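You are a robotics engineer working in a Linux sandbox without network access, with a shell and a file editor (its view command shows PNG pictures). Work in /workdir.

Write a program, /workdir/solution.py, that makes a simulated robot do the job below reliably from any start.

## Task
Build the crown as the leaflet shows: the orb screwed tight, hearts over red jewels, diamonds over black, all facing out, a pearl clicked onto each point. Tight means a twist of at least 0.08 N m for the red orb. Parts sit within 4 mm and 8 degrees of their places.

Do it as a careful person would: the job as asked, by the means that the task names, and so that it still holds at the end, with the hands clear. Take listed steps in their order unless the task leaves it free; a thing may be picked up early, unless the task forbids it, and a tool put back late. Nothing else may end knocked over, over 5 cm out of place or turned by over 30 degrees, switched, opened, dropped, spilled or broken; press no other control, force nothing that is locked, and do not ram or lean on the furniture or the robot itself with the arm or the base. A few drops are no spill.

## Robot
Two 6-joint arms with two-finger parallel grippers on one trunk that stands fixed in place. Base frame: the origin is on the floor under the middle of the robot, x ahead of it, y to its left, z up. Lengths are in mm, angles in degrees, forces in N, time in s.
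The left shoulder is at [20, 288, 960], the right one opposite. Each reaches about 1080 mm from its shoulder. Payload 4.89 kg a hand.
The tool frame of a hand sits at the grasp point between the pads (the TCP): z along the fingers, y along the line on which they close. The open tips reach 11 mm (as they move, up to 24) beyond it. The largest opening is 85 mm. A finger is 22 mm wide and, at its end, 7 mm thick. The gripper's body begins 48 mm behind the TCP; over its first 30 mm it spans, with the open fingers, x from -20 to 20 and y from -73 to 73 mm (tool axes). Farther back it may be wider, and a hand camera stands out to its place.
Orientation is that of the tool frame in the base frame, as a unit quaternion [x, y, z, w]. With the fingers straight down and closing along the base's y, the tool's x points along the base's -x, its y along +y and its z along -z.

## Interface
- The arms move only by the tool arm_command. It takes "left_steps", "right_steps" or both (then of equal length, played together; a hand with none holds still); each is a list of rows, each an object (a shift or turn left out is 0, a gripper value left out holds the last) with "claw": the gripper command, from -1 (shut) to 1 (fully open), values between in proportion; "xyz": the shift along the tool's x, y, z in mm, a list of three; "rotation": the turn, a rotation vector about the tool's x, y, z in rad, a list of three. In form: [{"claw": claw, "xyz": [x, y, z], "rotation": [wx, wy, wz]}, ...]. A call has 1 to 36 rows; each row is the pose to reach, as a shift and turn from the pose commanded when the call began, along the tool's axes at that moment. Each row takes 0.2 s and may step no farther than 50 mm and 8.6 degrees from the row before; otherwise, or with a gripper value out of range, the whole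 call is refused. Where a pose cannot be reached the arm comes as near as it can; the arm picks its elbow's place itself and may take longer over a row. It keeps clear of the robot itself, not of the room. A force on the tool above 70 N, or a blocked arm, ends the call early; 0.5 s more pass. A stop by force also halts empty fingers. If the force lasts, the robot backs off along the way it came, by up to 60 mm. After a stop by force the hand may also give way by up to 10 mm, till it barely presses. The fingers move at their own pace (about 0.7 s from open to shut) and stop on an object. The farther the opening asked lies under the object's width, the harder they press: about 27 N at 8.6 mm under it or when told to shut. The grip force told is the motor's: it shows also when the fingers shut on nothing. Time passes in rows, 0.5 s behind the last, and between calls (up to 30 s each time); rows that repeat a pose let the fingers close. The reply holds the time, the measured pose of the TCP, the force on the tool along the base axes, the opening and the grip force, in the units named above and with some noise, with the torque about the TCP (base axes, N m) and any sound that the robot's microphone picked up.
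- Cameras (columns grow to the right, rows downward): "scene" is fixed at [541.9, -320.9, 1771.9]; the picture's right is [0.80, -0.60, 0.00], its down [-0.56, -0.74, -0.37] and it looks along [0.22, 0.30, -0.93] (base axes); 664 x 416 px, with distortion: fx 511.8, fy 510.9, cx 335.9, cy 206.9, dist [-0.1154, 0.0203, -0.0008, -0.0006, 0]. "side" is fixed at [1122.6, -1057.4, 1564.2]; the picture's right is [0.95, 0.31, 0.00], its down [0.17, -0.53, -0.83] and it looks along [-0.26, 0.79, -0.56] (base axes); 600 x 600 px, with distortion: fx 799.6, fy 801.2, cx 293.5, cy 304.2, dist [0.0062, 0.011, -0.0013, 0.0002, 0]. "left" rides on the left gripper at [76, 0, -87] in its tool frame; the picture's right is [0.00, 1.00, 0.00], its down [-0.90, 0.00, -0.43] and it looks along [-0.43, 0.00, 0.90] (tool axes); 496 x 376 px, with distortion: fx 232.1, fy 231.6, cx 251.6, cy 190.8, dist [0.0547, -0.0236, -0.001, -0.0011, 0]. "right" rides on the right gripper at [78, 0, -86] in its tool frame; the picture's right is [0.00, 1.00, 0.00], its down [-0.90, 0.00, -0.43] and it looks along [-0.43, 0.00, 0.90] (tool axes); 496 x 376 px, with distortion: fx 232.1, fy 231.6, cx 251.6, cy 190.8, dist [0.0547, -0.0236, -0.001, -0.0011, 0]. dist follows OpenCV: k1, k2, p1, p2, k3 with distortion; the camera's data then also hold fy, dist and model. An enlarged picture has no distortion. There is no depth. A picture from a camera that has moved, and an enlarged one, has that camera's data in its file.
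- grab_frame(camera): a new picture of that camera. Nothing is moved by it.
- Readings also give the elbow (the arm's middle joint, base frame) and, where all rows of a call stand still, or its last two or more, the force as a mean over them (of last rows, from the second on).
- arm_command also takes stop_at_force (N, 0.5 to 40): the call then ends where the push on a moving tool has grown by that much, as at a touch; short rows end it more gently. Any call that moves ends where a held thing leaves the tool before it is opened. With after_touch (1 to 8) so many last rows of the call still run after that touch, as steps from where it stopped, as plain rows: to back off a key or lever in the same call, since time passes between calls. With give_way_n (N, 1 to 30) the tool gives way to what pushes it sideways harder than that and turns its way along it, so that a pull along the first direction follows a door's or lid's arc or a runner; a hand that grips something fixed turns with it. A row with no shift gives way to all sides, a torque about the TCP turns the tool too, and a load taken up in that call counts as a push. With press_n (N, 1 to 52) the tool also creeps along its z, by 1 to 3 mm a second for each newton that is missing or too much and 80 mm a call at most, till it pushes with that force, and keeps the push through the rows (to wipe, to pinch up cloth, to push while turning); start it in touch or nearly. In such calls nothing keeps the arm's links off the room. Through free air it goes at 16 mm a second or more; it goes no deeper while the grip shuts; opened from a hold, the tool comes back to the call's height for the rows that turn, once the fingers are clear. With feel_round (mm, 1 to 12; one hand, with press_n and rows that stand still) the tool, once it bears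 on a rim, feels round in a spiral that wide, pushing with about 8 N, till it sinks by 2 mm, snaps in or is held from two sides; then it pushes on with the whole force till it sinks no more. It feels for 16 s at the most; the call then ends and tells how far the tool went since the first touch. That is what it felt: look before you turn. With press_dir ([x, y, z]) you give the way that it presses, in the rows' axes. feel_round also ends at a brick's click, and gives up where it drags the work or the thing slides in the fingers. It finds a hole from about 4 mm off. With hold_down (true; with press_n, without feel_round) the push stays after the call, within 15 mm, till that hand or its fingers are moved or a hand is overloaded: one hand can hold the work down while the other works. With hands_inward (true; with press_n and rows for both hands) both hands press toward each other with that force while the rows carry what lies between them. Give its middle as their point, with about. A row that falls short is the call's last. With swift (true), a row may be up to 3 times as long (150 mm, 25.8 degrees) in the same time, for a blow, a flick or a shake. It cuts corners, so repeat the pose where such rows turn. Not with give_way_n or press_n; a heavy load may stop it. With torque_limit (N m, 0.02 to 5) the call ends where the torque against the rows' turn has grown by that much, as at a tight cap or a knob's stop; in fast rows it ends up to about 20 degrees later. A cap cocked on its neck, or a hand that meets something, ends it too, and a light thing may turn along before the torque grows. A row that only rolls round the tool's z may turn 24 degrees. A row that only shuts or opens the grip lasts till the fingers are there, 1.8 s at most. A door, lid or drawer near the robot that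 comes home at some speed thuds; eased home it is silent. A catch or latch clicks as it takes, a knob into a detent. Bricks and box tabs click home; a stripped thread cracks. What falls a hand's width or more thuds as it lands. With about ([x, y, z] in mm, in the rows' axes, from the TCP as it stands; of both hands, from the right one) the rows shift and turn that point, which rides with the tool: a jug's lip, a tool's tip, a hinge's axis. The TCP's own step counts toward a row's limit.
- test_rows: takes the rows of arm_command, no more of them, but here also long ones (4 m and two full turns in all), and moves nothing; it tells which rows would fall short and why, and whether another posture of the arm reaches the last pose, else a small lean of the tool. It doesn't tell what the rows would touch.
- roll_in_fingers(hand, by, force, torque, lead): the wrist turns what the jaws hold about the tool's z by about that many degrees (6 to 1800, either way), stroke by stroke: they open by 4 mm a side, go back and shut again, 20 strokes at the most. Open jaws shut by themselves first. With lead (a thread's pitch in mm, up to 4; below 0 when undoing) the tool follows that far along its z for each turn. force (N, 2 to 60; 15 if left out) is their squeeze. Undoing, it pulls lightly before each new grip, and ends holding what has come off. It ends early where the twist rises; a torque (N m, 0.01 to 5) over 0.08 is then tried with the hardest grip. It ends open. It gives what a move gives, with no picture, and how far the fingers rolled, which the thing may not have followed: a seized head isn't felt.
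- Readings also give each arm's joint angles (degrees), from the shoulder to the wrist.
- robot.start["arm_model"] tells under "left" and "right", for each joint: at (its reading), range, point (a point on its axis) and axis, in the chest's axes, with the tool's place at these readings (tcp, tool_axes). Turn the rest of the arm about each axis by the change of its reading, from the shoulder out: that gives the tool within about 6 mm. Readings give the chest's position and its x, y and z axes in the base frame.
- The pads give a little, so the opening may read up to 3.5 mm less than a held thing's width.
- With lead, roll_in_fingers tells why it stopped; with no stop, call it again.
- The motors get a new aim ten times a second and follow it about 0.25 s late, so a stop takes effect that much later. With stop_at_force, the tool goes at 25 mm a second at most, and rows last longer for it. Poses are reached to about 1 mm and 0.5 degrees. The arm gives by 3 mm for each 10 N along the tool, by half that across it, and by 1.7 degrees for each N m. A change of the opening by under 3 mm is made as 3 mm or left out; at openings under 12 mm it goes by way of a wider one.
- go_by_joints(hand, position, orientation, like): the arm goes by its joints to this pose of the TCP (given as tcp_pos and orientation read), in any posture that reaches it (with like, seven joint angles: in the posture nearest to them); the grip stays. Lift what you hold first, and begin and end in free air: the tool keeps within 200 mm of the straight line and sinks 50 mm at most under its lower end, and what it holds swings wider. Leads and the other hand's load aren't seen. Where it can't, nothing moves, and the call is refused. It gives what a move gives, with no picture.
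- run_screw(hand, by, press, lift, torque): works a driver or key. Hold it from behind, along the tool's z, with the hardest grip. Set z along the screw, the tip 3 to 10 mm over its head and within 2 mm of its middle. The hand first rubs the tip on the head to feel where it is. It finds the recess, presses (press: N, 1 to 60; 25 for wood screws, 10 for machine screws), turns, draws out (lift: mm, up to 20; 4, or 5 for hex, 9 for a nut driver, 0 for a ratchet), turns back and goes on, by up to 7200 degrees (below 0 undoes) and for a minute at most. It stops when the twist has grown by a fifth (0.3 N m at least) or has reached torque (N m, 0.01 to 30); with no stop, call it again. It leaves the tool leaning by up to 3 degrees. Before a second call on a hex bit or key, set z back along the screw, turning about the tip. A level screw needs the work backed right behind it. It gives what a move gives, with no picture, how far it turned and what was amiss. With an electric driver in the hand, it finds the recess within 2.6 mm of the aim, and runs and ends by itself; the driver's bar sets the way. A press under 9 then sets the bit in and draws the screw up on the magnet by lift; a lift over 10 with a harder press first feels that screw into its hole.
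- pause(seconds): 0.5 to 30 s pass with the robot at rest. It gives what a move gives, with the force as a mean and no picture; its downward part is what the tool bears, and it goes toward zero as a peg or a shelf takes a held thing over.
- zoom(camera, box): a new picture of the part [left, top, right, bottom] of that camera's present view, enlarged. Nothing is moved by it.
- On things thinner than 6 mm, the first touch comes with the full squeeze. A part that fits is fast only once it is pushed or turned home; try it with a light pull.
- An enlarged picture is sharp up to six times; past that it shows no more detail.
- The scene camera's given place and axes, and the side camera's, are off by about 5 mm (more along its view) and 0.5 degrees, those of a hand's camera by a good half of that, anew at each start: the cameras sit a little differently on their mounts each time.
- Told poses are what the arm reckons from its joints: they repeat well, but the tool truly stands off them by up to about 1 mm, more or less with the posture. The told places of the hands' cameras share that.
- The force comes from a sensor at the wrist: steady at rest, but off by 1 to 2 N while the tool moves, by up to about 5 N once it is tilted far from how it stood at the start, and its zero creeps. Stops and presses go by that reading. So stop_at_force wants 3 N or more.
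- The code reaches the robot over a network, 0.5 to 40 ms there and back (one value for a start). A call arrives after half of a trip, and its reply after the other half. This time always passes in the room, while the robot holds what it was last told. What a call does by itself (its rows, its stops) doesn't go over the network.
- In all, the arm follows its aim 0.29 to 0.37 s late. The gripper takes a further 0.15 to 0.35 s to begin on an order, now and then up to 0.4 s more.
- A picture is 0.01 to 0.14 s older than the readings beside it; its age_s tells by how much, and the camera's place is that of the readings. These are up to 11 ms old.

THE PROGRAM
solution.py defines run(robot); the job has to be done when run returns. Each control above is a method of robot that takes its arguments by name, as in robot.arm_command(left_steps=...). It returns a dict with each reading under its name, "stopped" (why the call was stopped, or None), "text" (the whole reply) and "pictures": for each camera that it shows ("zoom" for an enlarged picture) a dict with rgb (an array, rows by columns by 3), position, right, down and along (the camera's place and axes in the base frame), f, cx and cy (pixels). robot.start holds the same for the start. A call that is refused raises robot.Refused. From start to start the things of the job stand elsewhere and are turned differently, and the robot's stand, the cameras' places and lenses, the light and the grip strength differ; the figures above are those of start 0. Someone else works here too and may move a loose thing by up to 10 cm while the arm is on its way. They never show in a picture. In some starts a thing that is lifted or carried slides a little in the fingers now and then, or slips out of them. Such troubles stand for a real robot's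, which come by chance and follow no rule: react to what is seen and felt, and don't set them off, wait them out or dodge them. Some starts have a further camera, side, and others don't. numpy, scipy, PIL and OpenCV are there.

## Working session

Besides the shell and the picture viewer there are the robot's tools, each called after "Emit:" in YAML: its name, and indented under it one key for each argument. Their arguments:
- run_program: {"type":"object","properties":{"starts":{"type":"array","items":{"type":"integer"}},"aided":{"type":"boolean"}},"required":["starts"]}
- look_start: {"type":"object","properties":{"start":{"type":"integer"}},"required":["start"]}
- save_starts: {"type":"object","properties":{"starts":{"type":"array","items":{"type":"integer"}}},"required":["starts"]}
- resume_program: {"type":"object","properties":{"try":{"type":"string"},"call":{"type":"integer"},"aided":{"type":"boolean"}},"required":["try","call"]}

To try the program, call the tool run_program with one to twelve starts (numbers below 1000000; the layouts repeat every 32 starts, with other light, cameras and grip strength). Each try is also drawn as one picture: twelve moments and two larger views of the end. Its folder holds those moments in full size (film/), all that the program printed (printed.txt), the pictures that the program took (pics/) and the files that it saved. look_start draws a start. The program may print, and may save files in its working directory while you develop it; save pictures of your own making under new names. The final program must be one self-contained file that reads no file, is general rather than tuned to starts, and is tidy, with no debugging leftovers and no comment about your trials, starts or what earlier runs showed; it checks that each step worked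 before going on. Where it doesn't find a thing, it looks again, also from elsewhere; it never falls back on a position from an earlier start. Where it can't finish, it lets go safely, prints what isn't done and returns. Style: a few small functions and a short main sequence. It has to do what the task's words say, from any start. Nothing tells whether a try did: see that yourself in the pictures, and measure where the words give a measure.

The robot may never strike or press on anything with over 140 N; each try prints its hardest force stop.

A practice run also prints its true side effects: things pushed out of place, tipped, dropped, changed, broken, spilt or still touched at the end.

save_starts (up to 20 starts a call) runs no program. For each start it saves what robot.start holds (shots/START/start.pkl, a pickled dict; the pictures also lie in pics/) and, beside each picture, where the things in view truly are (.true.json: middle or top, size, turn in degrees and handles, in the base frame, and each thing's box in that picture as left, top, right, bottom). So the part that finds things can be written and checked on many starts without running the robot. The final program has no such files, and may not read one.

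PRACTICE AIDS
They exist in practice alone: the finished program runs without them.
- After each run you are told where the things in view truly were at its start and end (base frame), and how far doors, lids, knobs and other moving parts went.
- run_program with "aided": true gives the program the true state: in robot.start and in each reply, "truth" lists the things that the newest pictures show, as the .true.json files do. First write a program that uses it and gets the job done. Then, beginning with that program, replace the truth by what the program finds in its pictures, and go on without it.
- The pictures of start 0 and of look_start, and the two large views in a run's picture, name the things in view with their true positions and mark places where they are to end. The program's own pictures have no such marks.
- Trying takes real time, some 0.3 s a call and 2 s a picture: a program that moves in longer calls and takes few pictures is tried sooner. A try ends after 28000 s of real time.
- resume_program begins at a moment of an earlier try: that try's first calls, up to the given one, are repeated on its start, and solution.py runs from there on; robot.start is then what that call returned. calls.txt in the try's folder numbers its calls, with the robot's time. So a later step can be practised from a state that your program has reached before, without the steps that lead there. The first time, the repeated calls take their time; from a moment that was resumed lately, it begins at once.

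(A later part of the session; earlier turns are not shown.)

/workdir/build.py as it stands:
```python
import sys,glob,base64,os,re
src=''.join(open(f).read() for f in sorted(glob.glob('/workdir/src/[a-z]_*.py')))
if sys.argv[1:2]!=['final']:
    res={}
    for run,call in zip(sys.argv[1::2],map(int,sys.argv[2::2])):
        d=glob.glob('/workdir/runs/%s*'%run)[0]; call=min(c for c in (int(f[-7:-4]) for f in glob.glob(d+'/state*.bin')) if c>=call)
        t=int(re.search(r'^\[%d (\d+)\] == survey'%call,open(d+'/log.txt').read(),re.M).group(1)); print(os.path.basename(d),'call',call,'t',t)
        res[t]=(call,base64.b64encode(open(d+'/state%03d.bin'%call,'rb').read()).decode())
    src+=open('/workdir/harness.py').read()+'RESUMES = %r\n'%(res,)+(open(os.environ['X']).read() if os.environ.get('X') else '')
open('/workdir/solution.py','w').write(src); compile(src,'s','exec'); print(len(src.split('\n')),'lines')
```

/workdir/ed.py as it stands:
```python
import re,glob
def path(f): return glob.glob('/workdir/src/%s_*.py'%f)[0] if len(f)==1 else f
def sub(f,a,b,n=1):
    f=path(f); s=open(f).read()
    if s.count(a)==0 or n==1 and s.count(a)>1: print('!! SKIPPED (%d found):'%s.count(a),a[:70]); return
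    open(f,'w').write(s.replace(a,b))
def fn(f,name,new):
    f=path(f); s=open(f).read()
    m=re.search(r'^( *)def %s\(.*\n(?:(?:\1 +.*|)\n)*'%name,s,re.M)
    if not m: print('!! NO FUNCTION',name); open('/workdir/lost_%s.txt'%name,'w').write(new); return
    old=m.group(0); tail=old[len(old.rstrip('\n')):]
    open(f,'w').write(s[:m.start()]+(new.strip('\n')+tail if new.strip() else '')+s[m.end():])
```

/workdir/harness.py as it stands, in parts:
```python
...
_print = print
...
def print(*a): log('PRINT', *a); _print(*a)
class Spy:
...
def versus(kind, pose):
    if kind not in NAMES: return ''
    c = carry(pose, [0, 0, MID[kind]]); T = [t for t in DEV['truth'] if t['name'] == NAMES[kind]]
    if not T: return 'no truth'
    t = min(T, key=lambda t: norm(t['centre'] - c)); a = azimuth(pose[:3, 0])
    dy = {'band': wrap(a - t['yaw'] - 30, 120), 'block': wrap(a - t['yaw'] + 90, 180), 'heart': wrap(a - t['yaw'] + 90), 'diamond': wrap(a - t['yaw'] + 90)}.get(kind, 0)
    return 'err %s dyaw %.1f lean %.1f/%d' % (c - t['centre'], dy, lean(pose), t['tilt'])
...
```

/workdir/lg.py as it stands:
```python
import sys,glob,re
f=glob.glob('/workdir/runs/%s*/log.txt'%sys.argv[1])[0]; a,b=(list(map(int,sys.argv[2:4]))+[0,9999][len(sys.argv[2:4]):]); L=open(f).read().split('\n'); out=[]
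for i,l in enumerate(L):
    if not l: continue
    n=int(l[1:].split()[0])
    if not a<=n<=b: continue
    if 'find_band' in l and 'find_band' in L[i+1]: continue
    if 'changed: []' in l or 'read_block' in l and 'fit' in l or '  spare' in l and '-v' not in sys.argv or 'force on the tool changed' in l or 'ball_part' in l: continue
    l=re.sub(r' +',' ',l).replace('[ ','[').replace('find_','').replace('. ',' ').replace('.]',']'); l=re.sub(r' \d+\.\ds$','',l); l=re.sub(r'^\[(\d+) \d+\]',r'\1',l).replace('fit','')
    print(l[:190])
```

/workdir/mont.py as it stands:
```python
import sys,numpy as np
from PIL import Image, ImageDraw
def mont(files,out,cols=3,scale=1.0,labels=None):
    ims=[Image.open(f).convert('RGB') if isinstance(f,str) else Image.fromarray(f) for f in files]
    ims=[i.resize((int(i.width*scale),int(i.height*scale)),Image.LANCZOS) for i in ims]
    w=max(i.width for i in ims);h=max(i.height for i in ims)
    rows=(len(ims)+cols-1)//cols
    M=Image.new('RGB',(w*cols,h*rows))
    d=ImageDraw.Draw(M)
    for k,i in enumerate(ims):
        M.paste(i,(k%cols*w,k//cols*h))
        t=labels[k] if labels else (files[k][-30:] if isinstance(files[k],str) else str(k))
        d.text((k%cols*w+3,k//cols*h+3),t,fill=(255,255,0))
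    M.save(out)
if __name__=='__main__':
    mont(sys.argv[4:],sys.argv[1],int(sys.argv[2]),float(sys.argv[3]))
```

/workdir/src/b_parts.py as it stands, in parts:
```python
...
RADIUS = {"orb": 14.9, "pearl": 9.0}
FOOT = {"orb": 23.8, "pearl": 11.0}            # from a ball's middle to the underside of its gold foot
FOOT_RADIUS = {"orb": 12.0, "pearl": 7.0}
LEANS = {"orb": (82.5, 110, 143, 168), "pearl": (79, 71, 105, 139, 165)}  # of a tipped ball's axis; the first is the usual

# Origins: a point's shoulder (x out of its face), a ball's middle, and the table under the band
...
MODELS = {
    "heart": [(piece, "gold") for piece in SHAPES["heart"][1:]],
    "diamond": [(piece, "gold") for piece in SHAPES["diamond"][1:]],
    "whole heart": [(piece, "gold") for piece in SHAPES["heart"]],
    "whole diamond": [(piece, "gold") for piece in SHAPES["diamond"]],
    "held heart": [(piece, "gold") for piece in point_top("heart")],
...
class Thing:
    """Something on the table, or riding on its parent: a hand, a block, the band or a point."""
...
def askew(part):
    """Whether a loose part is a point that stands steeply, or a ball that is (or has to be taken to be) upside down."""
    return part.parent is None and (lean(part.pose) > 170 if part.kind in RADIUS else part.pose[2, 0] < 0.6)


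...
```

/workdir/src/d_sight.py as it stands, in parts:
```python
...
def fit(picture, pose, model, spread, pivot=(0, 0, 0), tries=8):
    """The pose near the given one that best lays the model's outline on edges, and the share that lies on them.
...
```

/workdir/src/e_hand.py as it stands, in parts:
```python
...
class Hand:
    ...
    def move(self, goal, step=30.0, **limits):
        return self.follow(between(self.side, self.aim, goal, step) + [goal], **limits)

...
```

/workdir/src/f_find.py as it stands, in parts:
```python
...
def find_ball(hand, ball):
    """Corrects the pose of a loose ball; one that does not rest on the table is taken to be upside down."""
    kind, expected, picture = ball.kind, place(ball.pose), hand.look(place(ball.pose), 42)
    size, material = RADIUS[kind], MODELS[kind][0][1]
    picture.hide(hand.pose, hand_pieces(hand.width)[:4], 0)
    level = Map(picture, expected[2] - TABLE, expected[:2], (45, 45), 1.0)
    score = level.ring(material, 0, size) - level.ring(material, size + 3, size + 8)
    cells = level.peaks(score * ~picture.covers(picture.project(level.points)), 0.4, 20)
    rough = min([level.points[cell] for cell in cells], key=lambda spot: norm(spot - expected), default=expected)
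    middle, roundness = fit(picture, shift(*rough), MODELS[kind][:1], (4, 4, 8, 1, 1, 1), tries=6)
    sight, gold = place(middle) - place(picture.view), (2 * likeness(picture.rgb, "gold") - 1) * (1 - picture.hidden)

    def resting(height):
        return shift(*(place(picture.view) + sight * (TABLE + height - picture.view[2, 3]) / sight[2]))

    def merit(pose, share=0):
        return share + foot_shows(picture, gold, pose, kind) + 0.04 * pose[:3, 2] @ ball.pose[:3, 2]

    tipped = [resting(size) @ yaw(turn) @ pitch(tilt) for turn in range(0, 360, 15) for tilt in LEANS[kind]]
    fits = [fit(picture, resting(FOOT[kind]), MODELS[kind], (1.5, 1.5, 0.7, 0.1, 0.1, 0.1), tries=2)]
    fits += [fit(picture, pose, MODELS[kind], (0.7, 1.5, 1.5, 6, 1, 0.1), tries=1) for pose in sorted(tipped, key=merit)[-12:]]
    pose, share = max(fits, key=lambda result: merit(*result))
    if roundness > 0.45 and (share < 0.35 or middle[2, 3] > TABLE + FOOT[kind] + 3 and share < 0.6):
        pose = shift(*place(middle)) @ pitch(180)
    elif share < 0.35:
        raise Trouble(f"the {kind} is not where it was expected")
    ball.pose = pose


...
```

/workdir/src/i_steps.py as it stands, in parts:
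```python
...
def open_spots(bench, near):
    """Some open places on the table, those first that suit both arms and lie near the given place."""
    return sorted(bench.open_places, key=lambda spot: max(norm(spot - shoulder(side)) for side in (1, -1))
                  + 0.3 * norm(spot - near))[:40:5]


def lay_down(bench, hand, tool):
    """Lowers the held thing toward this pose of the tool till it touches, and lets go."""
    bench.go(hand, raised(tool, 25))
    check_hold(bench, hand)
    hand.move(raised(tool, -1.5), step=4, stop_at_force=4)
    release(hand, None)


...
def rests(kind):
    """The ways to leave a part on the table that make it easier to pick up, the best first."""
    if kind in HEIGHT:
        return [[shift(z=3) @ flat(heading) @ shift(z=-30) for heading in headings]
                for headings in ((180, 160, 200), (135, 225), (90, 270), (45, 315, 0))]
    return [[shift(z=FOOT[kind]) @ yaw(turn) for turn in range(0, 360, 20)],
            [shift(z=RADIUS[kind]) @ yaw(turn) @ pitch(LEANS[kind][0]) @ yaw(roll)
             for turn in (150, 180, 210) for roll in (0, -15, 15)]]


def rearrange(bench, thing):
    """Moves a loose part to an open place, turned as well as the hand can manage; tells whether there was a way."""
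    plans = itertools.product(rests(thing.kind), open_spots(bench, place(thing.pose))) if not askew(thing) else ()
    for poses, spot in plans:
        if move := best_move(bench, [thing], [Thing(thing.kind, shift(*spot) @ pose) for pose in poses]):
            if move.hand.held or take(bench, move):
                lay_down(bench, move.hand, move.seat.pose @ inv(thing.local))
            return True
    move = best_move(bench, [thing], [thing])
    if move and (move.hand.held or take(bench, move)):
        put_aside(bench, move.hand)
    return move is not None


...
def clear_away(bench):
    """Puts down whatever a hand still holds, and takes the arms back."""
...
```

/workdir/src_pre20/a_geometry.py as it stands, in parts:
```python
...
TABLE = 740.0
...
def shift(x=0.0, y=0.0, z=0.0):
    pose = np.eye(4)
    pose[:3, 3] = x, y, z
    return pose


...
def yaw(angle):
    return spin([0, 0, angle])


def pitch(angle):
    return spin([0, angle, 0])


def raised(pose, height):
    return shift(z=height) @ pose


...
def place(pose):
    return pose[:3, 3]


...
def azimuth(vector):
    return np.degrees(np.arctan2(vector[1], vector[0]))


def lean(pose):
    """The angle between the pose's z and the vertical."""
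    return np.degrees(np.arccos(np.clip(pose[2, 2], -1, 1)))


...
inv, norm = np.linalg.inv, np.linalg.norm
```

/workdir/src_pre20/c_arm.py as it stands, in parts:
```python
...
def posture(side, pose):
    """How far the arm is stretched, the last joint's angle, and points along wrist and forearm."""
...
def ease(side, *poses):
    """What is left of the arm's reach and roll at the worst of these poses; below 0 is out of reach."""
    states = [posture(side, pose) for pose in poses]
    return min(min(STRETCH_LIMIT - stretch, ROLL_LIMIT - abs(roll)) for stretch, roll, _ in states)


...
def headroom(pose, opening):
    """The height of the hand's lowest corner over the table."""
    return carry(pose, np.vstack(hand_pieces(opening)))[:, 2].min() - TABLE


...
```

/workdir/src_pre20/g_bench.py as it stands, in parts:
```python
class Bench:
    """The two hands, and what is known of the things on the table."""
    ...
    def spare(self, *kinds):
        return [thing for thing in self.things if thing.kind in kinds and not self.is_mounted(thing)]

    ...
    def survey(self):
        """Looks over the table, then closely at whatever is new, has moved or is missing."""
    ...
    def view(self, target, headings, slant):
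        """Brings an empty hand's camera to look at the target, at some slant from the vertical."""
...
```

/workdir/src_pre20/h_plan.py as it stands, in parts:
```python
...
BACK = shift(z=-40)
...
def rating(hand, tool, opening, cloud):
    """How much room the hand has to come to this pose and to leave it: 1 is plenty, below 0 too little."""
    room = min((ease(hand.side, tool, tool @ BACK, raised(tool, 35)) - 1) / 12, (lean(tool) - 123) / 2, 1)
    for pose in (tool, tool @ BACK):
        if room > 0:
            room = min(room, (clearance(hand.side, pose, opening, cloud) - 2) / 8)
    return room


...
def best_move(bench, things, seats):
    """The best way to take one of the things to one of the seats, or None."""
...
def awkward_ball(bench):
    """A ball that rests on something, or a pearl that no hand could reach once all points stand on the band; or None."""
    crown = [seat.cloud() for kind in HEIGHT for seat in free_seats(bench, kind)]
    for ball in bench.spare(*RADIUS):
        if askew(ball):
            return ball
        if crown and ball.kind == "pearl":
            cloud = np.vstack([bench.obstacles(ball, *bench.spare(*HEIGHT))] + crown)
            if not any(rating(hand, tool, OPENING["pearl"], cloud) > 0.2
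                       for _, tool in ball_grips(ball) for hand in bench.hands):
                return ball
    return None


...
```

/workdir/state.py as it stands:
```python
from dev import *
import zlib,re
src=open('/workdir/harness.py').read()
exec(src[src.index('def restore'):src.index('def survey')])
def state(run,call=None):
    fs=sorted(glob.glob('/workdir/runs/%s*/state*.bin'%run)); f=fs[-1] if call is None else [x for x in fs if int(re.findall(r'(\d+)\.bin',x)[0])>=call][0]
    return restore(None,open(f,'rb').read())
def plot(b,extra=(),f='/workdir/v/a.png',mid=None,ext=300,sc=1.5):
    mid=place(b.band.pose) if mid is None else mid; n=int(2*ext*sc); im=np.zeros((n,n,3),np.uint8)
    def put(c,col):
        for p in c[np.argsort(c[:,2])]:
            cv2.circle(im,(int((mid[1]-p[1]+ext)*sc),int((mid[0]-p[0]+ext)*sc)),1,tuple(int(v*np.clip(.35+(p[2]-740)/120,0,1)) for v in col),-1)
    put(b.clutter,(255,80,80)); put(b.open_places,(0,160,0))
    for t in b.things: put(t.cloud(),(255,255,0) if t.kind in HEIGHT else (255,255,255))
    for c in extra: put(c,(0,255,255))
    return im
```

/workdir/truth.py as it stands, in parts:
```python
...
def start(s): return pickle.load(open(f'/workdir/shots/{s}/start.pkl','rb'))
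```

```bash
cd /workdir; python3 lg.py 037_start1031 | grep -v -E "touch|step|_band|held_|_point" | cut -c1-150 | head -150
```

```text
54 == survey; left: o s h h h d d d p p p p p p
57 take 0.33 left orb at [662 200 754.9] tilt 15 roll -2 -> [783.3 -72.3 826.8] tilt 15 roll -3
59 001_ball_orb q 0.80 err [-1.5 -0.5 0.2] dyaw 0.0 lean 83.4/83
59 -> (False, 48.4)
59 turn_crown 
59 rearrange 
59 take 0.08 left orb at [658.7 203.4 754.7] tilt 55 roll -143 -> [730 270 763.8] tilt 28 roll -0
62 002_ball_orb q 0.81 err [-1.4 -0.6 0.6] dyaw 0.0 lean 83.0/83
66 -> (True, 29.5)
66 lay_down 
72 == survey; left: o s h h h d d d p p p p p p
74 changed: [('red orb', [731, 270, 759], 179, 0)]
74 take 0.28 left orb at [736 266 754.9] tilt 15 roll 2 -> [783.3 -72.3 826.8] tilt 15 roll -13
76 003_ball_orb q 0.77 err [-0.7 0.1 -0 ] dyaw 0.0 lean 0.0/0
80 -> (True, 29.5)
80 put_on orb [783.3 -72.3 826.8]
88 -> True
88 == survey; left: s h h h d d d p p p p p p
91 changed: [('red orb', [783, -73, 826], 141, 0)]
91 screw_orb 
119 ! ['stopped in row 5 (left hand): the torque grew by the amount asked; the commanded pose is now the measured one']
126 == survey; left: h h h d d d p p p p p p
129 changed: [('crown band', [784, -73, 776], 62, 0), ('red orb', [784, -73, 823], 132, 0)]
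132 take 0.10 left heart at [759.4 96.2 767 ] tilt 30 roll -64 -> [779.7 3 785.9] tilt 30 roll -156
142 -> (True, 4.0)
142 put_on heart [779.7 3 785.9]
151 -> True
151 == survey; left: h h d d d p p p p p p
155 changed: [('heart point', [780, 3, 818], -179, 0)]
155 take 0.08 right heart at [882 -283.1 767 ] tilt 30 roll -73 -> [719.5 -113.8 784.3] tilt 30 roll -59
163 -> (True, 4.0)
163 put_on heart [719.5 -113.8 784.3]
171 -> True
171 == survey; left: h d d d p p p p p p
174 changed: [('heart point', [719, -114, 818], -58, 0)]
174 turn_crown 
187 == survey; left: h d d d p p p p p p
190 changed: [('crown band', [785, -74, 776], 20, 0), ('heart point', [834, -15, 818], 140, 0), ('heart point', [709, -60, 818], -100, 0), ('red orb',
190 take -0.00 left heart at [899.3 94.5 767 ] tilt 30 roll 94 -> [810.3 -145 785.7] tilt 30 roll -128
198 -> (True, 4.0)
198 put_on heart [810.3 -145 785.7]
209 -> True
209 == survey; left: d d d p p p p p p
212 changed: [('heart point', [810, -146, 818], 18, 0)]
212 take 0.07 right diamond at [742.8 -297.4 767 ] tilt 15 roll -76 -> [735.2 -132.2 784.8] tilt 15 roll -47
220 -> (True, 5.9)
220 put_on diamond [735.2 -132.2 784.8]
228 -> True
228 == survey; left: d d p p p p p p
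231 changed: [('amond point', [735, -132, 807], -41, 0)]
231 take -0.01 right diamond at [812.4 -290.3 767 ] tilt 15 roll 90 -> [858.6 -86.9 786.5] tilt 15 roll -109
239 -> (True, 5.9)
239 put_on diamond [858.6 -86.9 786.5]
249 -> True
249 == survey; left: d p p p p p p
252 changed: [('amond point', [860, -87, 807], 80, 0)]
252 take -0.07 left diamond at [829.4 95.3 767 ] tilt 15 roll -71 -> [758.5 -2.3 785.6] tilt 15 roll -135
260 -> (True, 5.9)
260 put_on diamond [758.5 -2.3 785.6]
269 -> True
269 == survey; left: p p p p p p
272 changed: [('amond point', [759, -2, 807], -161, 0)]
272 take 0.28 left pearl at [722 198 751] tilt 15 roll -3 -> [759.1 -2.4 852.5] tilt 15 roll 1
275 036_ball_pearl q 0.87 err [0.2 0.1 -0.7] dyaw 0.0 lean 0.0/0
279 -> (True, 17.6)
279 put_on pearl [759.1 -2.4 852.5]
282 038_pin_diamond q 0.63 d [0.4 0.7 0.1] [-0.4 -0.3 1.1] err [-0.4 0.2 0.3] dyaw 1.6 lean 0.5/0
287 ! ['heard: snap']
290 -> True
290 == survey; left: p p p p p
293 changed: [('amond point', [737, -136, 807], -40, 0), ('heart point', [711, -64, 818], -100, 0), ('pearl', [760, -5, 852], 127, 0)]
293 take 0.13 left pearl at [898 252 751] tilt 15 roll 2 -> [832.5 -15.1 874.9] tilt 15 roll -11
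296 039_ball_pearl q 0.83 err [-0.7 -0.7 -1.1] dyaw 0.0 lean 0.0/0
300 -> (True, 17.6)
300 put_on pearl [832.5 -15.1 874.9]
304 041_pin_heart q 0.73 d [-1.4 -4.1 0 ] [0.5 0.2 1.6] err [-1.7 0.4 0.3] dyaw 0.2 lean 0.6/0
310 ! ['heard: snap']
313 -> True
313 == survey; left: p p p p
316 changed: [('heart point', [833, -22, 818], 140, 0), ('amond point', [734, -139, 807], -40, 0), ('heart point', [809, -152, 818], 20, 0), ('heart p
316 take -0.09 left pearl at [1012 200 751] tilt 30 roll -5 -> [860.9 -90.5 853 ] tilt 30 roll -16
319 042_ball_pearl q 0.01 err [69 -9 0] dyaw 0.0 lean 0.0/0
319 PRINT Trouble: the pearl is not where it was expected
321 == survey; left: p p p p
324 changed: [('pearl', [943, 209, 750], 110, 0)]
324 take 0.07 left pearl at [946 204 751] tilt 15 roll -5 -> [710.4 -64.3 874.8] tilt 15 roll 7
327 043_ball_pearl q 0.85 err [-0.2 -0.2 -1.1] dyaw 0.0 lean 0.0/0
331 -> (True, 18.0)
331 put_on pearl [710.4 -64.3 874.8]
335 045_pin_heart q 0.73 d [2.9 3.2 0.1] [0.4 0.9 -0.6] err [-0.2 0 0.3] dyaw -1.3 lean 1.0/0
341 ! ['heard: snap']
344 -> True
344 == survey; left: p p p
347 changed: [('crown band', [788, -81, 776], 20, 0), ('heart point', [837, -23, 818], 140, 0), ('amond point', [738, -139, 807], -41, 0), ('heart poi
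347 take -0.19 right pearl at [1088 -406 751] tilt 38 roll -3 -> [808.2 -151.8 874.6] tilt 38 roll 8
350 046_ball_pearl q 0.72 err [-0.6 0.2 -0 ] dyaw 0.0 lean 71.2/71
350 -> (False, 32.0)
350 turn_crown 
365 == survey; left: p p p
369 changed: [('crown band', [788, -81, 776], -5, 0), ('heart point', [858, -49, 818], 115, 0), ('amond point', [718, -113, 807], -65, 0), ('heart poi
369 turn_crown 
369 take -0.47 right pearl at [1008 -28 751] tilt 30 roll 15 -> [850.5 -124 853.9] tilt 30 roll 4
372 050_ball_pearl q 0.80 err [-0.6 0.4 -0 ] dyaw 0.0 lean 0.0/0
376 -> (True, 18.0)
376 put_on pearl [850.5 -124 853.9]
379 052_pin_diamond q 0.83 d [0.5 -1.5 0.1] [-0.1 0.4 0.2] err [-1.1 -0.2 0.4] dyaw 0.1 lean 0.4/0
385 ! ['heard: snap']
388 -> True
388 == survey; left: p p
391 changed: [('pearl', [848, -123, 852], 162, 0)]
391 turn_crown 
391 rearrange 
391 take -0.95 right pearl at [1095.6 -401.3 749.3] tilt 38 roll 25 -> [690 170 751] tilt 36 roll 94
394 053_ball_pearl q 0.96 err [-0.7 0.1 -0.1] dyaw 0.0 lean 71.0/71
398 -> (True, 17.6)
398 lay_down 
404 == survey; left: p p
407 changed: [('pearl', [688, 169, 750], 68, 0)]
407 take 0.30 left pearl at [692 168 751] tilt 15 roll 0 -> [718.6 -114.2 853.7] tilt 15 roll -16
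410 054_ball_pearl q 0.87 err [0 0.1 -0.7] dyaw 0.0 lean 0.0/0
414 -> (True, 17.3)
414 put_on pearl [718.6 -114.2 853.7]
418 056_pin_diamond q 0.55 d [1.5 -4.1 0.1] [0.4 0 0.5] err [-0.8 0.1 0.4] dyaw -0.0 lean 0.4/0
424 ! ['heard: snap']
427 -> True
427 == survey; left: p
430 changed: [('crown band', [789, -77, 776], -5, 0), ('amond point', [796, -1, 807], 175, 0), ('pearl', [796, -1, 852], 102, 0), ('pearl', [719, -109
430 turn_crown 
430 rearrange 
430 take -0.39 right pearl at [975.4 -164.1 749.2] tilt 30 roll 130 -> [690 170 751] tilt 50 roll 6
433 057_ball_pearl q 0.86 err [0.1 0.1 0.5] dyaw 0.0 lean 138.7/139
433 -> (False, 32.4)
433 == survey; left: p
436 turn_crown 
436 rearrange 
436 take -1.11 right pearl at [976.1 -164.2 748.8] tilt 30 roll 79 -> [976.1 -164.2 748.8] tilt 30 roll 79
439 058_ball_pearl q 0.70 err [-0 0.3 0.5] dyaw 0.0 lean 138.9/139
443 -> (True, 17.6)
443 put_aside 
443 lay_down 
449 == survey; left: p
452 changed: [('pearl', [692, 170, 750], 158, 180)]
452 spot_changes pearl
452 -> [[692.0, 176.0]]
461 059_match_pearl [692 176] (array([691.7, 170.2, 746.2]), np.float64(0.0), 'err [-0.3 0.2 -2.8] dyaw 0.0 lean 180.0/180')
462 060_ball_pearl q 0.61 err [-0 0.3 -0.6] dyaw 0.0 lean 164.7/180
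462 turn_crown 
462 rearrange 
462 take -1.02 left pearl at [692.1 170.1 748.4] tilt 30 roll -22 -> [690 230 749] tilt 56 roll -160
464 061_ball_pearl q 0.85 err [0.1 -0.1 -1.4] dyaw 0.0 lean 164.4/180
```

```bash
cd /workdir && python3 lg.py 037_start1031 462 600 | grep -v -E "step|_band|held_|_point" | cut -c1-150 | head -120; grep -E "^\[(430|433|436|443|449|452|462|464) " runs/037_start1031/log.txt | cut -c1-60 | head -30
```

```text
462 060_ball_pearl q 0.61 err [-0 0.3 -0.6] dyaw 0.0 lean 164.7/180
462 turn_crown 
462 rearrange 
462 take -1.02 left pearl at [692.1 170.1 748.4] tilt 30 roll -22 -> [690 230 749] tilt 56 roll -160
464 061_ball_pearl q 0.85 err [0.1 -0.1 -1.4] dyaw 0.0 lean 164.4/180
464 -> (False, 31.7)
464 == survey; left: p
467 spot_changes pearl
467 -> [[692.0, 174.0]]
476 062_match_pearl [692 174] (array([691.4, 169.9, 746.7]), np.float64(0.0), 'err [-0.6 -0.1 -2.3] dyaw 0.0 lean 180.0/180')
477 063_ball_pearl q 0.62 err [-0.3 0.4 -0.5] dyaw 0.0 lean 165.0/180
477 turn_crown 
477 rearrange 
477 take -1.13 left pearl at [691.9 170.2 748.5] tilt 30 roll -22 -> [690 230 749] tilt 56 roll -160
479 064_ball_pearl q 0.83 err [0.3 -0 -1.6] dyaw 0.0 lean 165.5/180
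479 -> (False, 31.7)
479 == survey; left: p
482 spot_changes pearl
482 -> [[692.0, 176.0]]
491 065_match_pearl [692 176] (array([691.4, 170.3, 746.5]), np.float64(0.0), 'err [-0.6 0.3 -2.5] dyaw 0.0 lean 180.0/180')
492 066_ball_pearl q 0.60 err [-0 0.5 -0.6] dyaw 0.0 lean 164.9/180
492 turn_crown 
492 rearrange 
492 take -1.14 left pearl at [692.1 170.3 748.5] tilt 30 roll -22 -> [690 230 749] tilt 56 roll -160
494 067_ball_pearl q 0.85 err [0.1 -0 -1.5] dyaw 0.0 lean 165.5/180
494 -> (False, 31.7)
494 == survey; left: p
497 spot_changes pearl
497 -> [[692.0, 176.0]]
506 068_match_pearl [692 176] (array([691.4, 169.8, 746.2]), np.float64(0.0), 'err [-0.6 -0.2 -2.8] dyaw 0.0 lean 180.0/180')
507 069_ball_pearl q 0.61 err [-0.4 0.1 -0.6] dyaw 0.0 lean 164.8/180
507 turn_crown 
507 rearrange 
507 take -1.09 left pearl at [691.7 169.9 748.4] tilt 30 roll -22 -> [690 230 749] tilt 56 roll -159
509 070_ball_pearl q 0.83 err [0.1 0 -1.5] dyaw 0.0 lean 164.8/180
509 -> (False, 32.0)
509 == survey; left: p
512 spot_changes pearl
512 -> [[692.0, 176.0]]
521 071_match_pearl [692 176] (array([691.7, 169.9, 746.4]), np.float64(0.0), 'err [-0.3 -0.1 -2.6] dyaw 0.0 lean 180.0/180')
522 072_ball_pearl q 0.61 err [-0.4 0.6 -0.6] dyaw 0.0 lean 165.0/180
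522 turn_crown 
522 rearrange 
522 take -1.14 left pearl at [691.8 170.4 748.5] tilt 30 roll -22 -> [690 230 749] tilt 56 roll -160
524 073_ball_pearl q 0.83 err [0.3 0 -1.6] dyaw 0.0 lean 165.5/180
524 -> (False, 31.7)
524 == survey; left: p
527 spot_changes pearl
527 -> [[692.0, 174.0]]
536 074_match_pearl [692 174] (array([691.5, 170.1, 745.9]), np.float64(0.0), 'err [-0.5 0.1 -3.1] dyaw 0.0 lean 180.0/180')
537 075_ball_pearl q 0.61 err [-0.5 0.3 -0.6] dyaw 0.0 lean 165.0/180
537 turn_crown 
537 rearrange 
537 take -1.12 left pearl at [691.7 170.2 748.4] tilt 30 roll -22 -> [690 230 749] tilt 56 roll -160
539 076_ball_pearl q 0.84 err [0.2 0.2 -1.4] dyaw 0.0 lean 165.5/180
539 -> (False, 32.4)
539 == survey; left: p
542 spot_changes pearl
542 -> [[692.0, 174.0]]
551 077_match_pearl [692 174] (array([691.6, 170.1, 746.2]), np.float64(0.0), 'err [-0.4 0.1 -2.8] dyaw 0.0 lean 180.0/180')
552 078_ball_pearl q 0.61 err [-0.1 0.3 -0.7] dyaw 0.0 lean 164.7/180
552 turn_crown 
552 rearrange 
552 take -1.02 left pearl at [692.1 170.1 748.3] tilt 30 roll -22 -> [690 230 749] tilt 56 roll -160
554 079_ball_pearl q 0.84 err [0.2 0.1 -1.4] dyaw 0.0 lean 165.5/180
554 -> (False, 32.4)
554 == survey; left: p
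557 spot_changes pearl
557 -> [[692.0, 176.0]]
566 080_match_pearl [692 176] (array([691.6, 170 , 746.4]), np.float64(0.0), 'err [-0.4 -0 -2.6] dyaw 0.0 lean 180.0/180')
567 081_ball_pearl q 0.61 err [-0.4 0.4 -0.5] dyaw 0.0 lean 164.9/180
567 turn_crown 
567 rearrange 
567 take -1.12 left pearl at [691.8 170.2 748.5] tilt 30 roll -22 -> [690 230 749] tilt 56 roll -160
569 082_ball_pearl q 0.83 err [0.2 0.1 -1.6] dyaw 0.0 lean 165.4/180
569 -> (False, 32.4)
569 == survey; left: p
572 spot_changes pearl
572 -> [[692.0, 176.0]]
581 083_match_pearl [692 176] (array([691.8, 169.8, 746.4]), np.float64(0.0), 'err [-0.2 -0.2 -2.6] dyaw 0.0 lean 180.0/180')
582 084_ball_pearl q 0.61 err [-0.1 0.3 -0.6] dyaw 0.0 lean 164.6/180
582 turn_crown 
582 rearrange 
582 take -1.03 left pearl at [692 170.1 748.4] tilt 30 roll -22 -> [690 230 749] tilt 56 roll -160
584 085_ball_pearl q 0.83 err [0.2 0.1 -1.6] dyaw 0.0 lean 165.5/180
584 -> (False, 32.0)
584 == survey; left: p
587 spot_changes pearl
587 -> [[692.0, 174.0]]
596 086_match_pearl [692 174] (array([691.5, 170.2, 746.3]), np.float64(0.0), 'err [-0.5 0.2 -2.7] dyaw 0.0 lean 180.0/180')
597 087_ball_pearl q 0.61 err [-0.1 0.6 -0.6] dyaw 0.0 lean 165.0/180
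597 turn_crown 
597 rearrange 
597 take -1.17 left pearl at [692.1 170.4 748.4] tilt 30 roll -22 -> [690 230 749] tilt 56 roll -160
599 088_ball_pearl q 0.83 err [0.3 -0.1 -1.6] dyaw 0.0 lean 164.8/180
599 -> (False, 32.4)
599 == survey; left: p
[430 1104]   changed: [('crown band', [789, -77, 776], -5, 0
[430 1104]   spare [('p', 975, -164)] 2772
[430 1104] turn_crown 
[430 1104] rearrange 
[430 1104] take -0.39 right pearl at [ 975.4 -164.1  749.2] 
[433 1114]     fit057_find_ball_pearl q 0.86 err [0.1 0.1 0.
[433 1114]   -> (False, 32.4) 0.5s
[433 1114] == survey; left: p
[436 1124]   changed: []
[436 1124]   spare [('p', 976, -164)] 2766
[436 1124] turn_crown 
[436 1124] rearrange 
[436 1124] take -1.11 right pearl at [ 976.1 -164.2  748.8] 
[443 1146]   -> (True, 17.6) 0.5s
[443 1146] put_aside 
[443 1146] lay_down 
[449 1164] == survey; left: p
[452 1172]   changed: [('pearl', [692, 170, 750], 158, 180)]
[452 1172] spot_changes pearl
[452 1172]   -> [[692.0, 176.0]] 0.1s
[462 1199]     fit060_find_ball_pearl q 0.61 err [-0.   0.3 
[462 1199]   spare [('p', 692, 170)] 2771
[462 1199] turn_crown 
[462 1199] rearrange 
[462 1199] take -1.02 left pearl at [692.1 170.1 748.4] tilt
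[464 1234]     fit061_find_ball_pearl q 0.85 err [ 0.1 -0.1 
[464 1234]   -> (False, 31.7) 0.5s
[464 1234] == survey; left: p
```

```bash
cd /workdir && python3 lg.py 036_start1046 | grep -E "ball_pearl|match|rearr|put_aside|lay_down|PRINT|take.*pearl|changed.*pearl" | cut -c1-130 | head -70; tail -3 runs/036_start1046/calls.txt; ls -l --time-style=full-iso runs/036_start1046/log.txt runs/037_start1031/log.txt runs/036_start1046/state*.bin | awk '{print $7,$9}' | cut -c1-8,19- | sed -n '1,4p;$p'
```

```text
90 001_match_pearl [686 -216] (array([686.1, -216.2, 746 ]), np.float64(0.0), 'err [1.1 -1.2 -2 ] dyaw 0.0 lean 180.0/139')
91 002_ball_pearl q 0.86 err [-0.1 0.5 -0.4] dyaw 0.0 lean 138.0/139
91 rearrange 
91 take -0.76 left pearl at [976 26 751] tilt 30 roll -154 -> [690 -10 751] tilt 30 roll -74
96 003_ball_pearl q 0.94 err [0.5 0.1 -0.3] dyaw 0.0 lean 0.0/0
100 lay_down 
108 changed: [('pearl', [690, -10, 750], 82, 0)]
118 004_match_pearl [686 -216] (array([685.9, -216.6, 746.6]), np.float64(0.0), 'err [0.9 -1.6 -1.4] dyaw 0.0 lean 180.0/139')
119 005_ball_pearl q 0.86 err [-0.5 0.4 0.2] dyaw 0.0 lean 138.8/139
121 rearrange 
128 lay_down 
147 008_match_pearl [686 -216] (array([686.1, -216.3, 746.1]), np.float64(0.0), 'err [1.1 -1.3 -1.9] dyaw 0.0 lean 180.0/139')
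148 009_ball_pearl q 0.86 err [0.2 0.6 -0.3] dyaw 0.0 lean 137.9/139
177 013_match_pearl [686 -216] (array([686 , -216.3, 746.6]), np.float64(0.0), 'err [1 -1.3 -1.4] dyaw 0.0 lean 180.0/139')
178 014_ball_pearl q 0.86 err [-0.1 0.6 -0.4] dyaw 0.0 lean 138.0/139
233 018_match_pearl [686 -216] (array([686.2, -216.6, 746.3]), np.float64(0.0), 'err [1.2 -1.6 -1.7] dyaw 0.0 lean 180.0/139')
234 019_ball_pearl q 0.87 err [0.2 -0 -0.2] dyaw 0.0 lean 137.9/139
264 024_match_pearl [686 -216] (array([686.1, -216.4, 746.3]), np.float64(0.0), 'err [1.1 -1.4 -1.7] dyaw 0.0 lean 180.0/139')
265 025_ball_pearl q 0.86 err [0.1 0.1 -0.3] dyaw 0.0 lean 137.9/139
298 030_match_pearl [688 -218] (array([686.2, -216.5, 746 ]), np.float64(0.0), 'err [1.2 -1.5 -2 ] dyaw 0.0 lean 180.0/139')
299 031_ball_pearl q 0.86 err [-0 0.5 -0.4] dyaw 0.0 lean 138.0/139
323 035_match_pearl [686 -216] (array([685.9, -216.3, 746.5]), np.float64(0.0), 'err [0.9 -1.3 -1.5] dyaw 0.0 lean 180.0/139')
324 036_ball_pearl q 0.87 err [0.1 0.7 -0.3] dyaw 0.0 lean 138.0/139
357 041_match_pearl [688 -218] (array([686.2, -216.7, 746.4]), np.float64(0.0), 'err [1.2 -1.7 -1.6] dyaw 0.0 lean 180.0/139')
358 042_ball_pearl q 0.86 err [-0.2 0.4 0.2] dyaw 0.0 lean 138.7/139
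387 047_match_pearl [686 -216] (array([685.9, -216.5, 746.2]), np.float64(0.0), 'err [0.9 -1.5 -1.8] dyaw 0.0 lean 180.0/139')
388 048_ball_pearl q 0.86 err [-0.5 0.5 0.2] dyaw 0.0 lean 138.8/139
419 053_match_pearl [686 -216] (array([686.1, -216.3, 746.2]), np.float64(0.0), 'err [1.1 -1.3 -1.8] dyaw 0.0 lean 180.0/139')
420 054_ball_pearl q 0.87 err [-0.1 0.5 -0.3] dyaw 0.0 lean 137.9/139
444 058_match_pearl [685.3 -215.1] (array([685.9, -216.1, 746.5]), np.float64(0.0), 'err [0.9 -1.1 -1.5] dyaw 0.0 lean 180.0/139')
445 059_ball_pearl q 0.85 err [0.3 0.4 -0.2] dyaw 0.0 lean 138.0/139
476 064_match_pearl [685.7 -215.2] (array([685.9, -216.4, 746.7]), np.float64(0.0), 'err [0.9 -1.4 -1.3] dyaw 0.0 lean 180.0/139')
477 065_ball_pearl q 0.87 err [-0.3 0.4 0.4] dyaw 0.0 lean 138.8/139
477 take 0.30 left pearl at [730 330 751] tilt 15 roll -4 -> [827.7 93.7 853.3] tilt 15 roll -4
480 066_ball_pearl q 0.82 err [-0.4 -0.2 -0.5] dyaw 0.0 lean 0.0/0
487 067_held_ball_pearl q 0.79 d [0 0 -0] [0 -0 -0] err [0.1 -0.2 -0.6] dyaw 0.0 lean 0.5/1 
510 069_match_pearl [685.1 -215.1] (array([686.3, -216.4, 746.4]), np.float64(0.0), 'err [1.3 -1.4 -1.6] dyaw 0.0 lean 180.0/139')
511 070_ball_pearl q 0.86 err [-0 0.5 0.3] dyaw 0.0 lean 138.8/139
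511 take 0.27 left pearl at [654 42 751] tilt 15 roll 2 -> [771.2 43 875.9] tilt 15 roll 1
515 071_ball_pearl q 0.88 err [-0.2 0.7 -0.4] dyaw 0.0 lean 0.0/0
521 072_held_ball_pearl q 0.85 d [-0 -0.1 -0 ] [-0 -0 0] err [-0.5 -0.4 -0.1] dyaw 0.0 lean 0.3/0 
545 074_match_pearl [685.4 -215 ] (array([686.2, -216.7, 746.5]), np.float64(0.0), 'err [1.2 -1.7 -1.5] dyaw 0.0 lean 180.0/139')
546 075_ball_pearl q 0.85 err [0.1 0.3 -0.4] dyaw 0.0 lean 137.9/139
546 take 0.25 left pearl at [780 304 751] tilt 15 roll -2 -> [900.5 67.4 875.6] tilt 15 roll -3
550 076_ball_pearl q 0.84 err [0.1 -0.1 -0.5] dyaw 0.0 lean 0.0/0
557 077_held_ball_pearl q 0.51 d [-0 -0.1 -0 ] [-0 0 -0] err [-0.3 -0.1 -0.3] dyaw 0.0 lean 0.0/0 
571 changed: [('amond point', [789, -40, 807], -48, 0), ('heart point', [862, -63, 818], 12, 0), ('amond point', [830, 86, 807], -
581 079_match_pearl [685.5 -215.3] (array([686 , -216.3, 746 ]), np.float64(0.0), 'err [1 -1.3 -2 ] dyaw 0.0 lean 180.0/139')
582 080_ball_pearl q 0.86 err [-0.2 0.8 0.1] dyaw 0.0 lean 138.8/139
582 take 0.23 right pearl at [688 -10 751] tilt 15 roll -3 -> [792.6 -36.6 853.8] tilt 15 roll 4
584 081_ball_pearl q 0.88 err [-0.2 -0 -0.3] dyaw 0.0 lean 0.0/0
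590 082_held_ball_pearl q 0.77 d [0.1 -0.2 0 ] [-0 -0 0] err [0.3 0.3 -0.5] dyaw 0.0 lean 0.2/0 
604 changed: [('heart point', [866, -61, 818], 12, 0), ('amond point', [833, 89, 807], -167, 0), ('heart point', [906, 66, 818], 1
614 084_match_pearl [685.2 -214.7] (array([685.8, -216.2, 746.8]), np.float64(0.0), 'err [0.8 -1.2 -1.2] dyaw 0.0 lean 180.0/139')
615 085_ball_pearl q 0.86 err [0 0.3 -0.3] dyaw 0.0 lean 137.9/139
615 take 0.03 right pearl at [944 -474 751] tilt 15 roll -61 -> [862 -63.6 875.2] tilt 15 roll 17
617 086_ball_pearl q 0.62 err [-0.3 0.9 -0.1] dyaw 0.0 lean 79.7/82
617 rearrange 
617 take -0.38 right pearl at [946.1 -477.3 749.1] tilt 30 roll 129 -> [690 -10 751] tilt 50 roll -6
621 087_ball_pearl q 0.88 err [-0.3 0 -0.5] dyaw 0.0 lean 79.1/82
625 lay_down 
634 changed: [('pearl', [688, -10, 750], -92, 0)]
644 088_match_pearl [685.4 -215.2] (array([686.2, -216.3, 746.1]), np.float64(0.0), 'err [1.2 -1.3 -1.9] dyaw 0.0 lean 180.0/139')
645 089_ball_pearl q 0.86 err [-0.3 0.4 0.3] dyaw 0.0 lean 138.8/139
645 take 0.23 right pearl at [686 -10 751] tilt 15 roll -3 -> [862 -63.6 875.2] tilt 15 roll 6
647 090_ball_pearl q 0.87 err [-0.3 -0.6 -0.4] dyaw 0.0 lean 0.0/0
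654 091_held_ball_pearl q 0.58 d [-0.1 0.4 -0 ] [-0 0 -0] err [-0.3 -0.4 -0.7] dyaw 0.0 lean 0.5/0 
678 093_match_pearl [685.1 -215.1] (array([685.8, -216.2, 746.7]), np.float64(0.0), 'err [0.8 -1.2 -1.3] dyaw 0.0 lean 180.0/139')
679 094_ball_pearl q 0.86 err [-0.5 0.5 0.3] dyaw 0.0 lean 138.8/139
679 rearrange 
734 1995.6 s arm_command
735 1998.3 s arm_command
736 1998.3 s grab_frame
16:25:38 runs/036_start1046/log.txt
15:36:42 runs/036_start1046/state079.bin
15:37:56 runs/036_start1046/state105.bin
15:39:20 runs/036_start1046/state134.bin
17:19:00 runs/037_start1031/log.txt
```

```bash
cd /workdir && export OMP_NUM_THREADS=1 && cat > e24.py <<'E'
from ed import *
sub('b','''LEANS = {"orb": (82.5, 110, 143, 168), "pearl": (79, 71, 105, 139, 165)}  # of a tipped ball's axis; the first is the usual
''','''LEANS = {"orb": (82.5, 110, 143), "pearl": (79, 105, 139, 71)}  # how far the axis of a tipped ball may lean at rest
''')
sub('f','''    fits = [fit(picture, resting(FOOT[kind]), MODELS[kind], (1.5, 1.5, 0.7, 0.1, 0.1, 0.1), tries=2)]
''','''    fits = [fit(picture, pose, MODELS[kind], (1.5, 1.5, 0.7, 0.1, 0.1, 0.1), tries=2)
            for pose in (resting(FOOT[kind]), resting(size) @ pitch(180))]
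''')
sub('i','''    return [[shift(z=FOOT[kind]) @ yaw(turn) for turn in range(0, 360, 20)],
            [shift(z=RADIUS[kind]) @ yaw(turn) @ pitch(LEANS[kind][0]) @ yaw(roll)
             for turn in (150, 180, 210) for roll in (0, -15, 15)]]
''','''    tipped = [[shift(z=RADIUS[kind]) @ yaw(turn) @ pitch(tilt) @ yaw(roll) for turn in turns for roll in (0, -15, 15)]
              for tilt, turns in zip(LEANS[kind], ((150, 180, 210), range(0, 360, 45)))]
    return [[shift(z=FOOT[kind]) @ yaw(turn) for turn in range(0, 360, 20)]] + tipped
''')
sub('i','''    plans = itertools.product(rests(thing.kind), open_spots(bench, place(thing.pose))) if not askew(thing) else ()
    for poses, spot in plans:
''','''    perched = askew(thing) and thing.pose[2, 3] > TABLE + RADIUS.get(thing.kind, -99) + 3
    for poses, spot in itertools.product([] if perched else rests(thing.kind), open_spots(bench, place(thing.pose))):
''')
sub('h','''    """A ball that rests on something, or a pearl that no hand could reach once all points stand on the band; or None."""''',
'''    """A ball that has its foot up, or a pearl that no hand could reach once all points stand on the band; or None."""''')
sub('h','''        if askew(ball):
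            return ball''','''        if lean(ball.pose) > 120:
            return ball''')
E
python3 e24.py; cat > t_p.py <<'E'
from state import *
import dev
def tk(b,m):
    P,Q=m.thing.pose@m.grip,m.seat.pose@m.grip
    print('   %.2f %s lean %.0f -> %.0f at %s tilt %.0f roll %.0f -> tilt %.0f roll %.0f  %.0fs'%(m.value,m.hand.name,lean(m.thing.pose),lean(m.seat.pose),place(m.seat.pose).round(),180-lean(P),posture(m.hand.side,P)[1],180-lean(Q),posture(m.hand.side,Q)[1],time.time()-t0)); return False
take=tk
b=state('037_start1031',433); p=b.spare('pearl')[0]; base=p.pose.copy()
for pose in [base,shift(692,170,749)@pitch(180),shift(976,-164,749)@pitch(180)]+[shift(692,170,749)@yaw(a)@pitch(139) for a in (0,90,180)]+[shift(692,170,749)@yaw(a)@pitch(105) for a in (0,90,180)]:
    p.pose=pose; t0=time.time(); print(place(pose).round(),round(lean(pose)),round(azimuth(pose[:3,2]))); rearrange(b,p)
E
time python3 t_p.py
```

```text
[ 976. -164.  749.] 139 83Traceback (most recent call last):
  File "/workdir/t_p.py", line 9, in <module>
    p.pose=pose; t0=time.time(); print(place(pose).round(),round(lean(pose)),round(azimuth(pose[:3,2]))); rearrange(b,p)
                                                                                                          ~~~~~~~~~^^^^^
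  File "<string>", line 1416, in rearrange
  File "<string>", line 1343, in take
  File "<string>", line 1016, in go
  File "<string>", line 624, in travel
  File "<string>", line 564, in follow
AttributeError: 'NoneType' object has no attribute 'arm_command'

real	0m7.831s
user	0m7.544s
sys	0m0.096s
```

```bash
cd /workdir && export OMP_NUM_THREADS=1 && sed -i 's/^take=tk/dev.take=tk/' t_p.py && time python3 t_p.py
```

```text
[ 976. -164.  749.] 139 83
   -1.37 right lean 139 -> 105 at [690. 170. 749.] tilt 15 roll 55 -> tilt 53 roll 2  6s
[692. 170. 749.] 180 0
   -1.82 left lean 180 -> 79 at [690. 170. 749.] tilt 45 roll 17 -> tilt 56 roll -158  59s
[ 976. -164.  749.] 180 0
   -0.97 right lean 180 -> 180 at [ 976. -164.  749.] tilt 30 roll -101 -> tilt 30 roll -101  31s
[692. 170. 749.] 139 0
   -0.35 left lean 139 -> 79 at [690. 170. 749.] tilt 30 roll 7 -> tilt 30 roll -150  13s
[692. 170. 749.] 139 90
   -0.42 left lean 139 -> 79 at [690. 170. 749.] tilt 30 roll 89 -> tilt 30 roll -150  17s
[692. 170. 749.] 139 180
   -0.65 right lean 139 -> 79 at [690. 170. 749.] tilt 30 roll 144 -> tilt 33 roll 129  13s
[692. 170. 749.] 105 0
   -0.12 left lean 105 -> 79 at [690. 170. 749.] tilt 30 roll 7 -> tilt 15 roll -137  8s
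[692. 170. 749.] 105 90
   -0.71 left lean 105 -> 0 at [690. 170. 751.] tilt 55 roll 75 -> tilt 50 roll -9  0s
[692. 170. 749.] 105 180
   -0.96 right lean 105 -> 0 at [690. 170. 751.] tilt 55 roll 151 -> tilt 50 roll 5  0s
real	2m27.985s
user	2m27.834s
sys	0m0.052s
```

```bash
cd /workdir && export OMP_NUM_THREADS=1 && python3 - <<'E'
from ed import *
sub('h','''    room = min((ease(hand.side, tool, tool @ BACK, raised(tool, 35)) - 1) / 12, (lean(tool) - 123) / 2, 1)
''','''    room = min((lean(tool) - 123) / 2, headroom(tool, opening) + 5, 1)
    if room > 0:
        room = min(room, (ease(hand.side, tool, tool @ BACK, raised(tool, 35)) - 1) / 12)
''')
E
time python3 t_p.py; cat > x_tip.py <<'E'

def run(robot):
    robot = Spy(robot); bench = Bench(robot); bench.survey()
    random = np.random.default_rng(int(robot.start['pictures']['scene']['rgb'].sum()))
    kind = 'orb' if random.random() < 0.3 else 'pearl'
    want = [139, 180][int(random.random() < 0.5)]
    _print('CASE', kind, want)
    ball = None
    try:
        for step in range(9):
            bench.survey()
            balls = bench.spare(kind)
            ball = min(balls, key=lambda b: norm(place(b.pose) - (last if ball else [680, 0, 740])))
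            if not ball.seen and not askew(ball):
                find_ball(bench.view(place(ball.pose), range(-20, 21, 20), 30), ball); ball.seen = True
            _print('step', step, 'lean %.0f' % lean(ball.pose), versus(kind, ball.pose))
            if want and abs(lean(ball.pose) - want) < 20 or step > 3: want = None
            if not want and lean(ball.pose) < 20: break
            if want:
                for tilt in (want, min(want, lean(ball.pose) + 90), min(want, lean(ball.pose) + 75)):
                    seats = [Thing(kind, shift(*s) @ shift(z=RADIUS[kind]) @ yaw(t) @ pitch(tilt)) for s in open_spots(bench, place(ball.pose))[:2] for t in range(0, 360, 60)]
                    if move := best_move(bench, [ball], seats): break
                if take(bench, move): lay_down(bench, move.hand, move.seat.pose @ inv(ball.local))
            else:
                rearrange(bench, ball)
            last = place(ball.pose); ball.seen = False
    except Exception:
        _print(traceback.format_exc()[-400:])
    clear_away(bench)
E
X=x_tip.py python3 build.py
```

```text
[ 976. -164.  749.] 139 83
   -1.52 right lean 139 -> 105 at [690. 170. 749.] tilt 15 roll 55 -> tilt 49 roll -10  5s
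[692. 170. 749.] 180 0
   -0.62 left lean 180 -> 105 at [690. 170. 749.] tilt 30 roll 0 -> tilt 45 roll 13  54s
[ 976. -164.  749.] 180 0
   -0.97 right lean 180 -> 180 at [ 976. -164.  749.] tilt 30 roll -101 -> tilt 30 roll -101  25s
[692. 170. 749.] 139 0
   -0.35 left lean 139 -> 79 at [690. 170. 749.] tilt 30 roll 7 -> tilt 30 roll -150  8s
[692. 170. 749.] 139 90
   -0.42 left lean 139 -> 79 at [690. 170. 749.] tilt 30 roll 89 -> tilt 30 roll -150  10s
[692. 170. 749.] 139 180
   -0.71 left lean 139 -> 79 at [690. 170. 749.] tilt 30 roll -147 -> tilt 32 roll -139  8s
[692. 170. 749.] 105 0
   -0.12 left lean 105 -> 79 at [690. 170. 749.] tilt 30 roll 7 -> tilt 15 roll -137  5s
[692. 170. 749.] 105 90
   -0.19 left lean 105 -> 79 at [690. 170. 749.] tilt 30 roll 89 -> tilt 15 roll -137  6s
[692. 170. 749.] 105 180
   -0.42 right lean 105 -> 79 at [690. 170. 749.] tilt 30 roll 144 -> tilt 15 roll 113  5s
1851 lines
real	2m4.119s
user	2m3.912s
sys	0m0.051s
```

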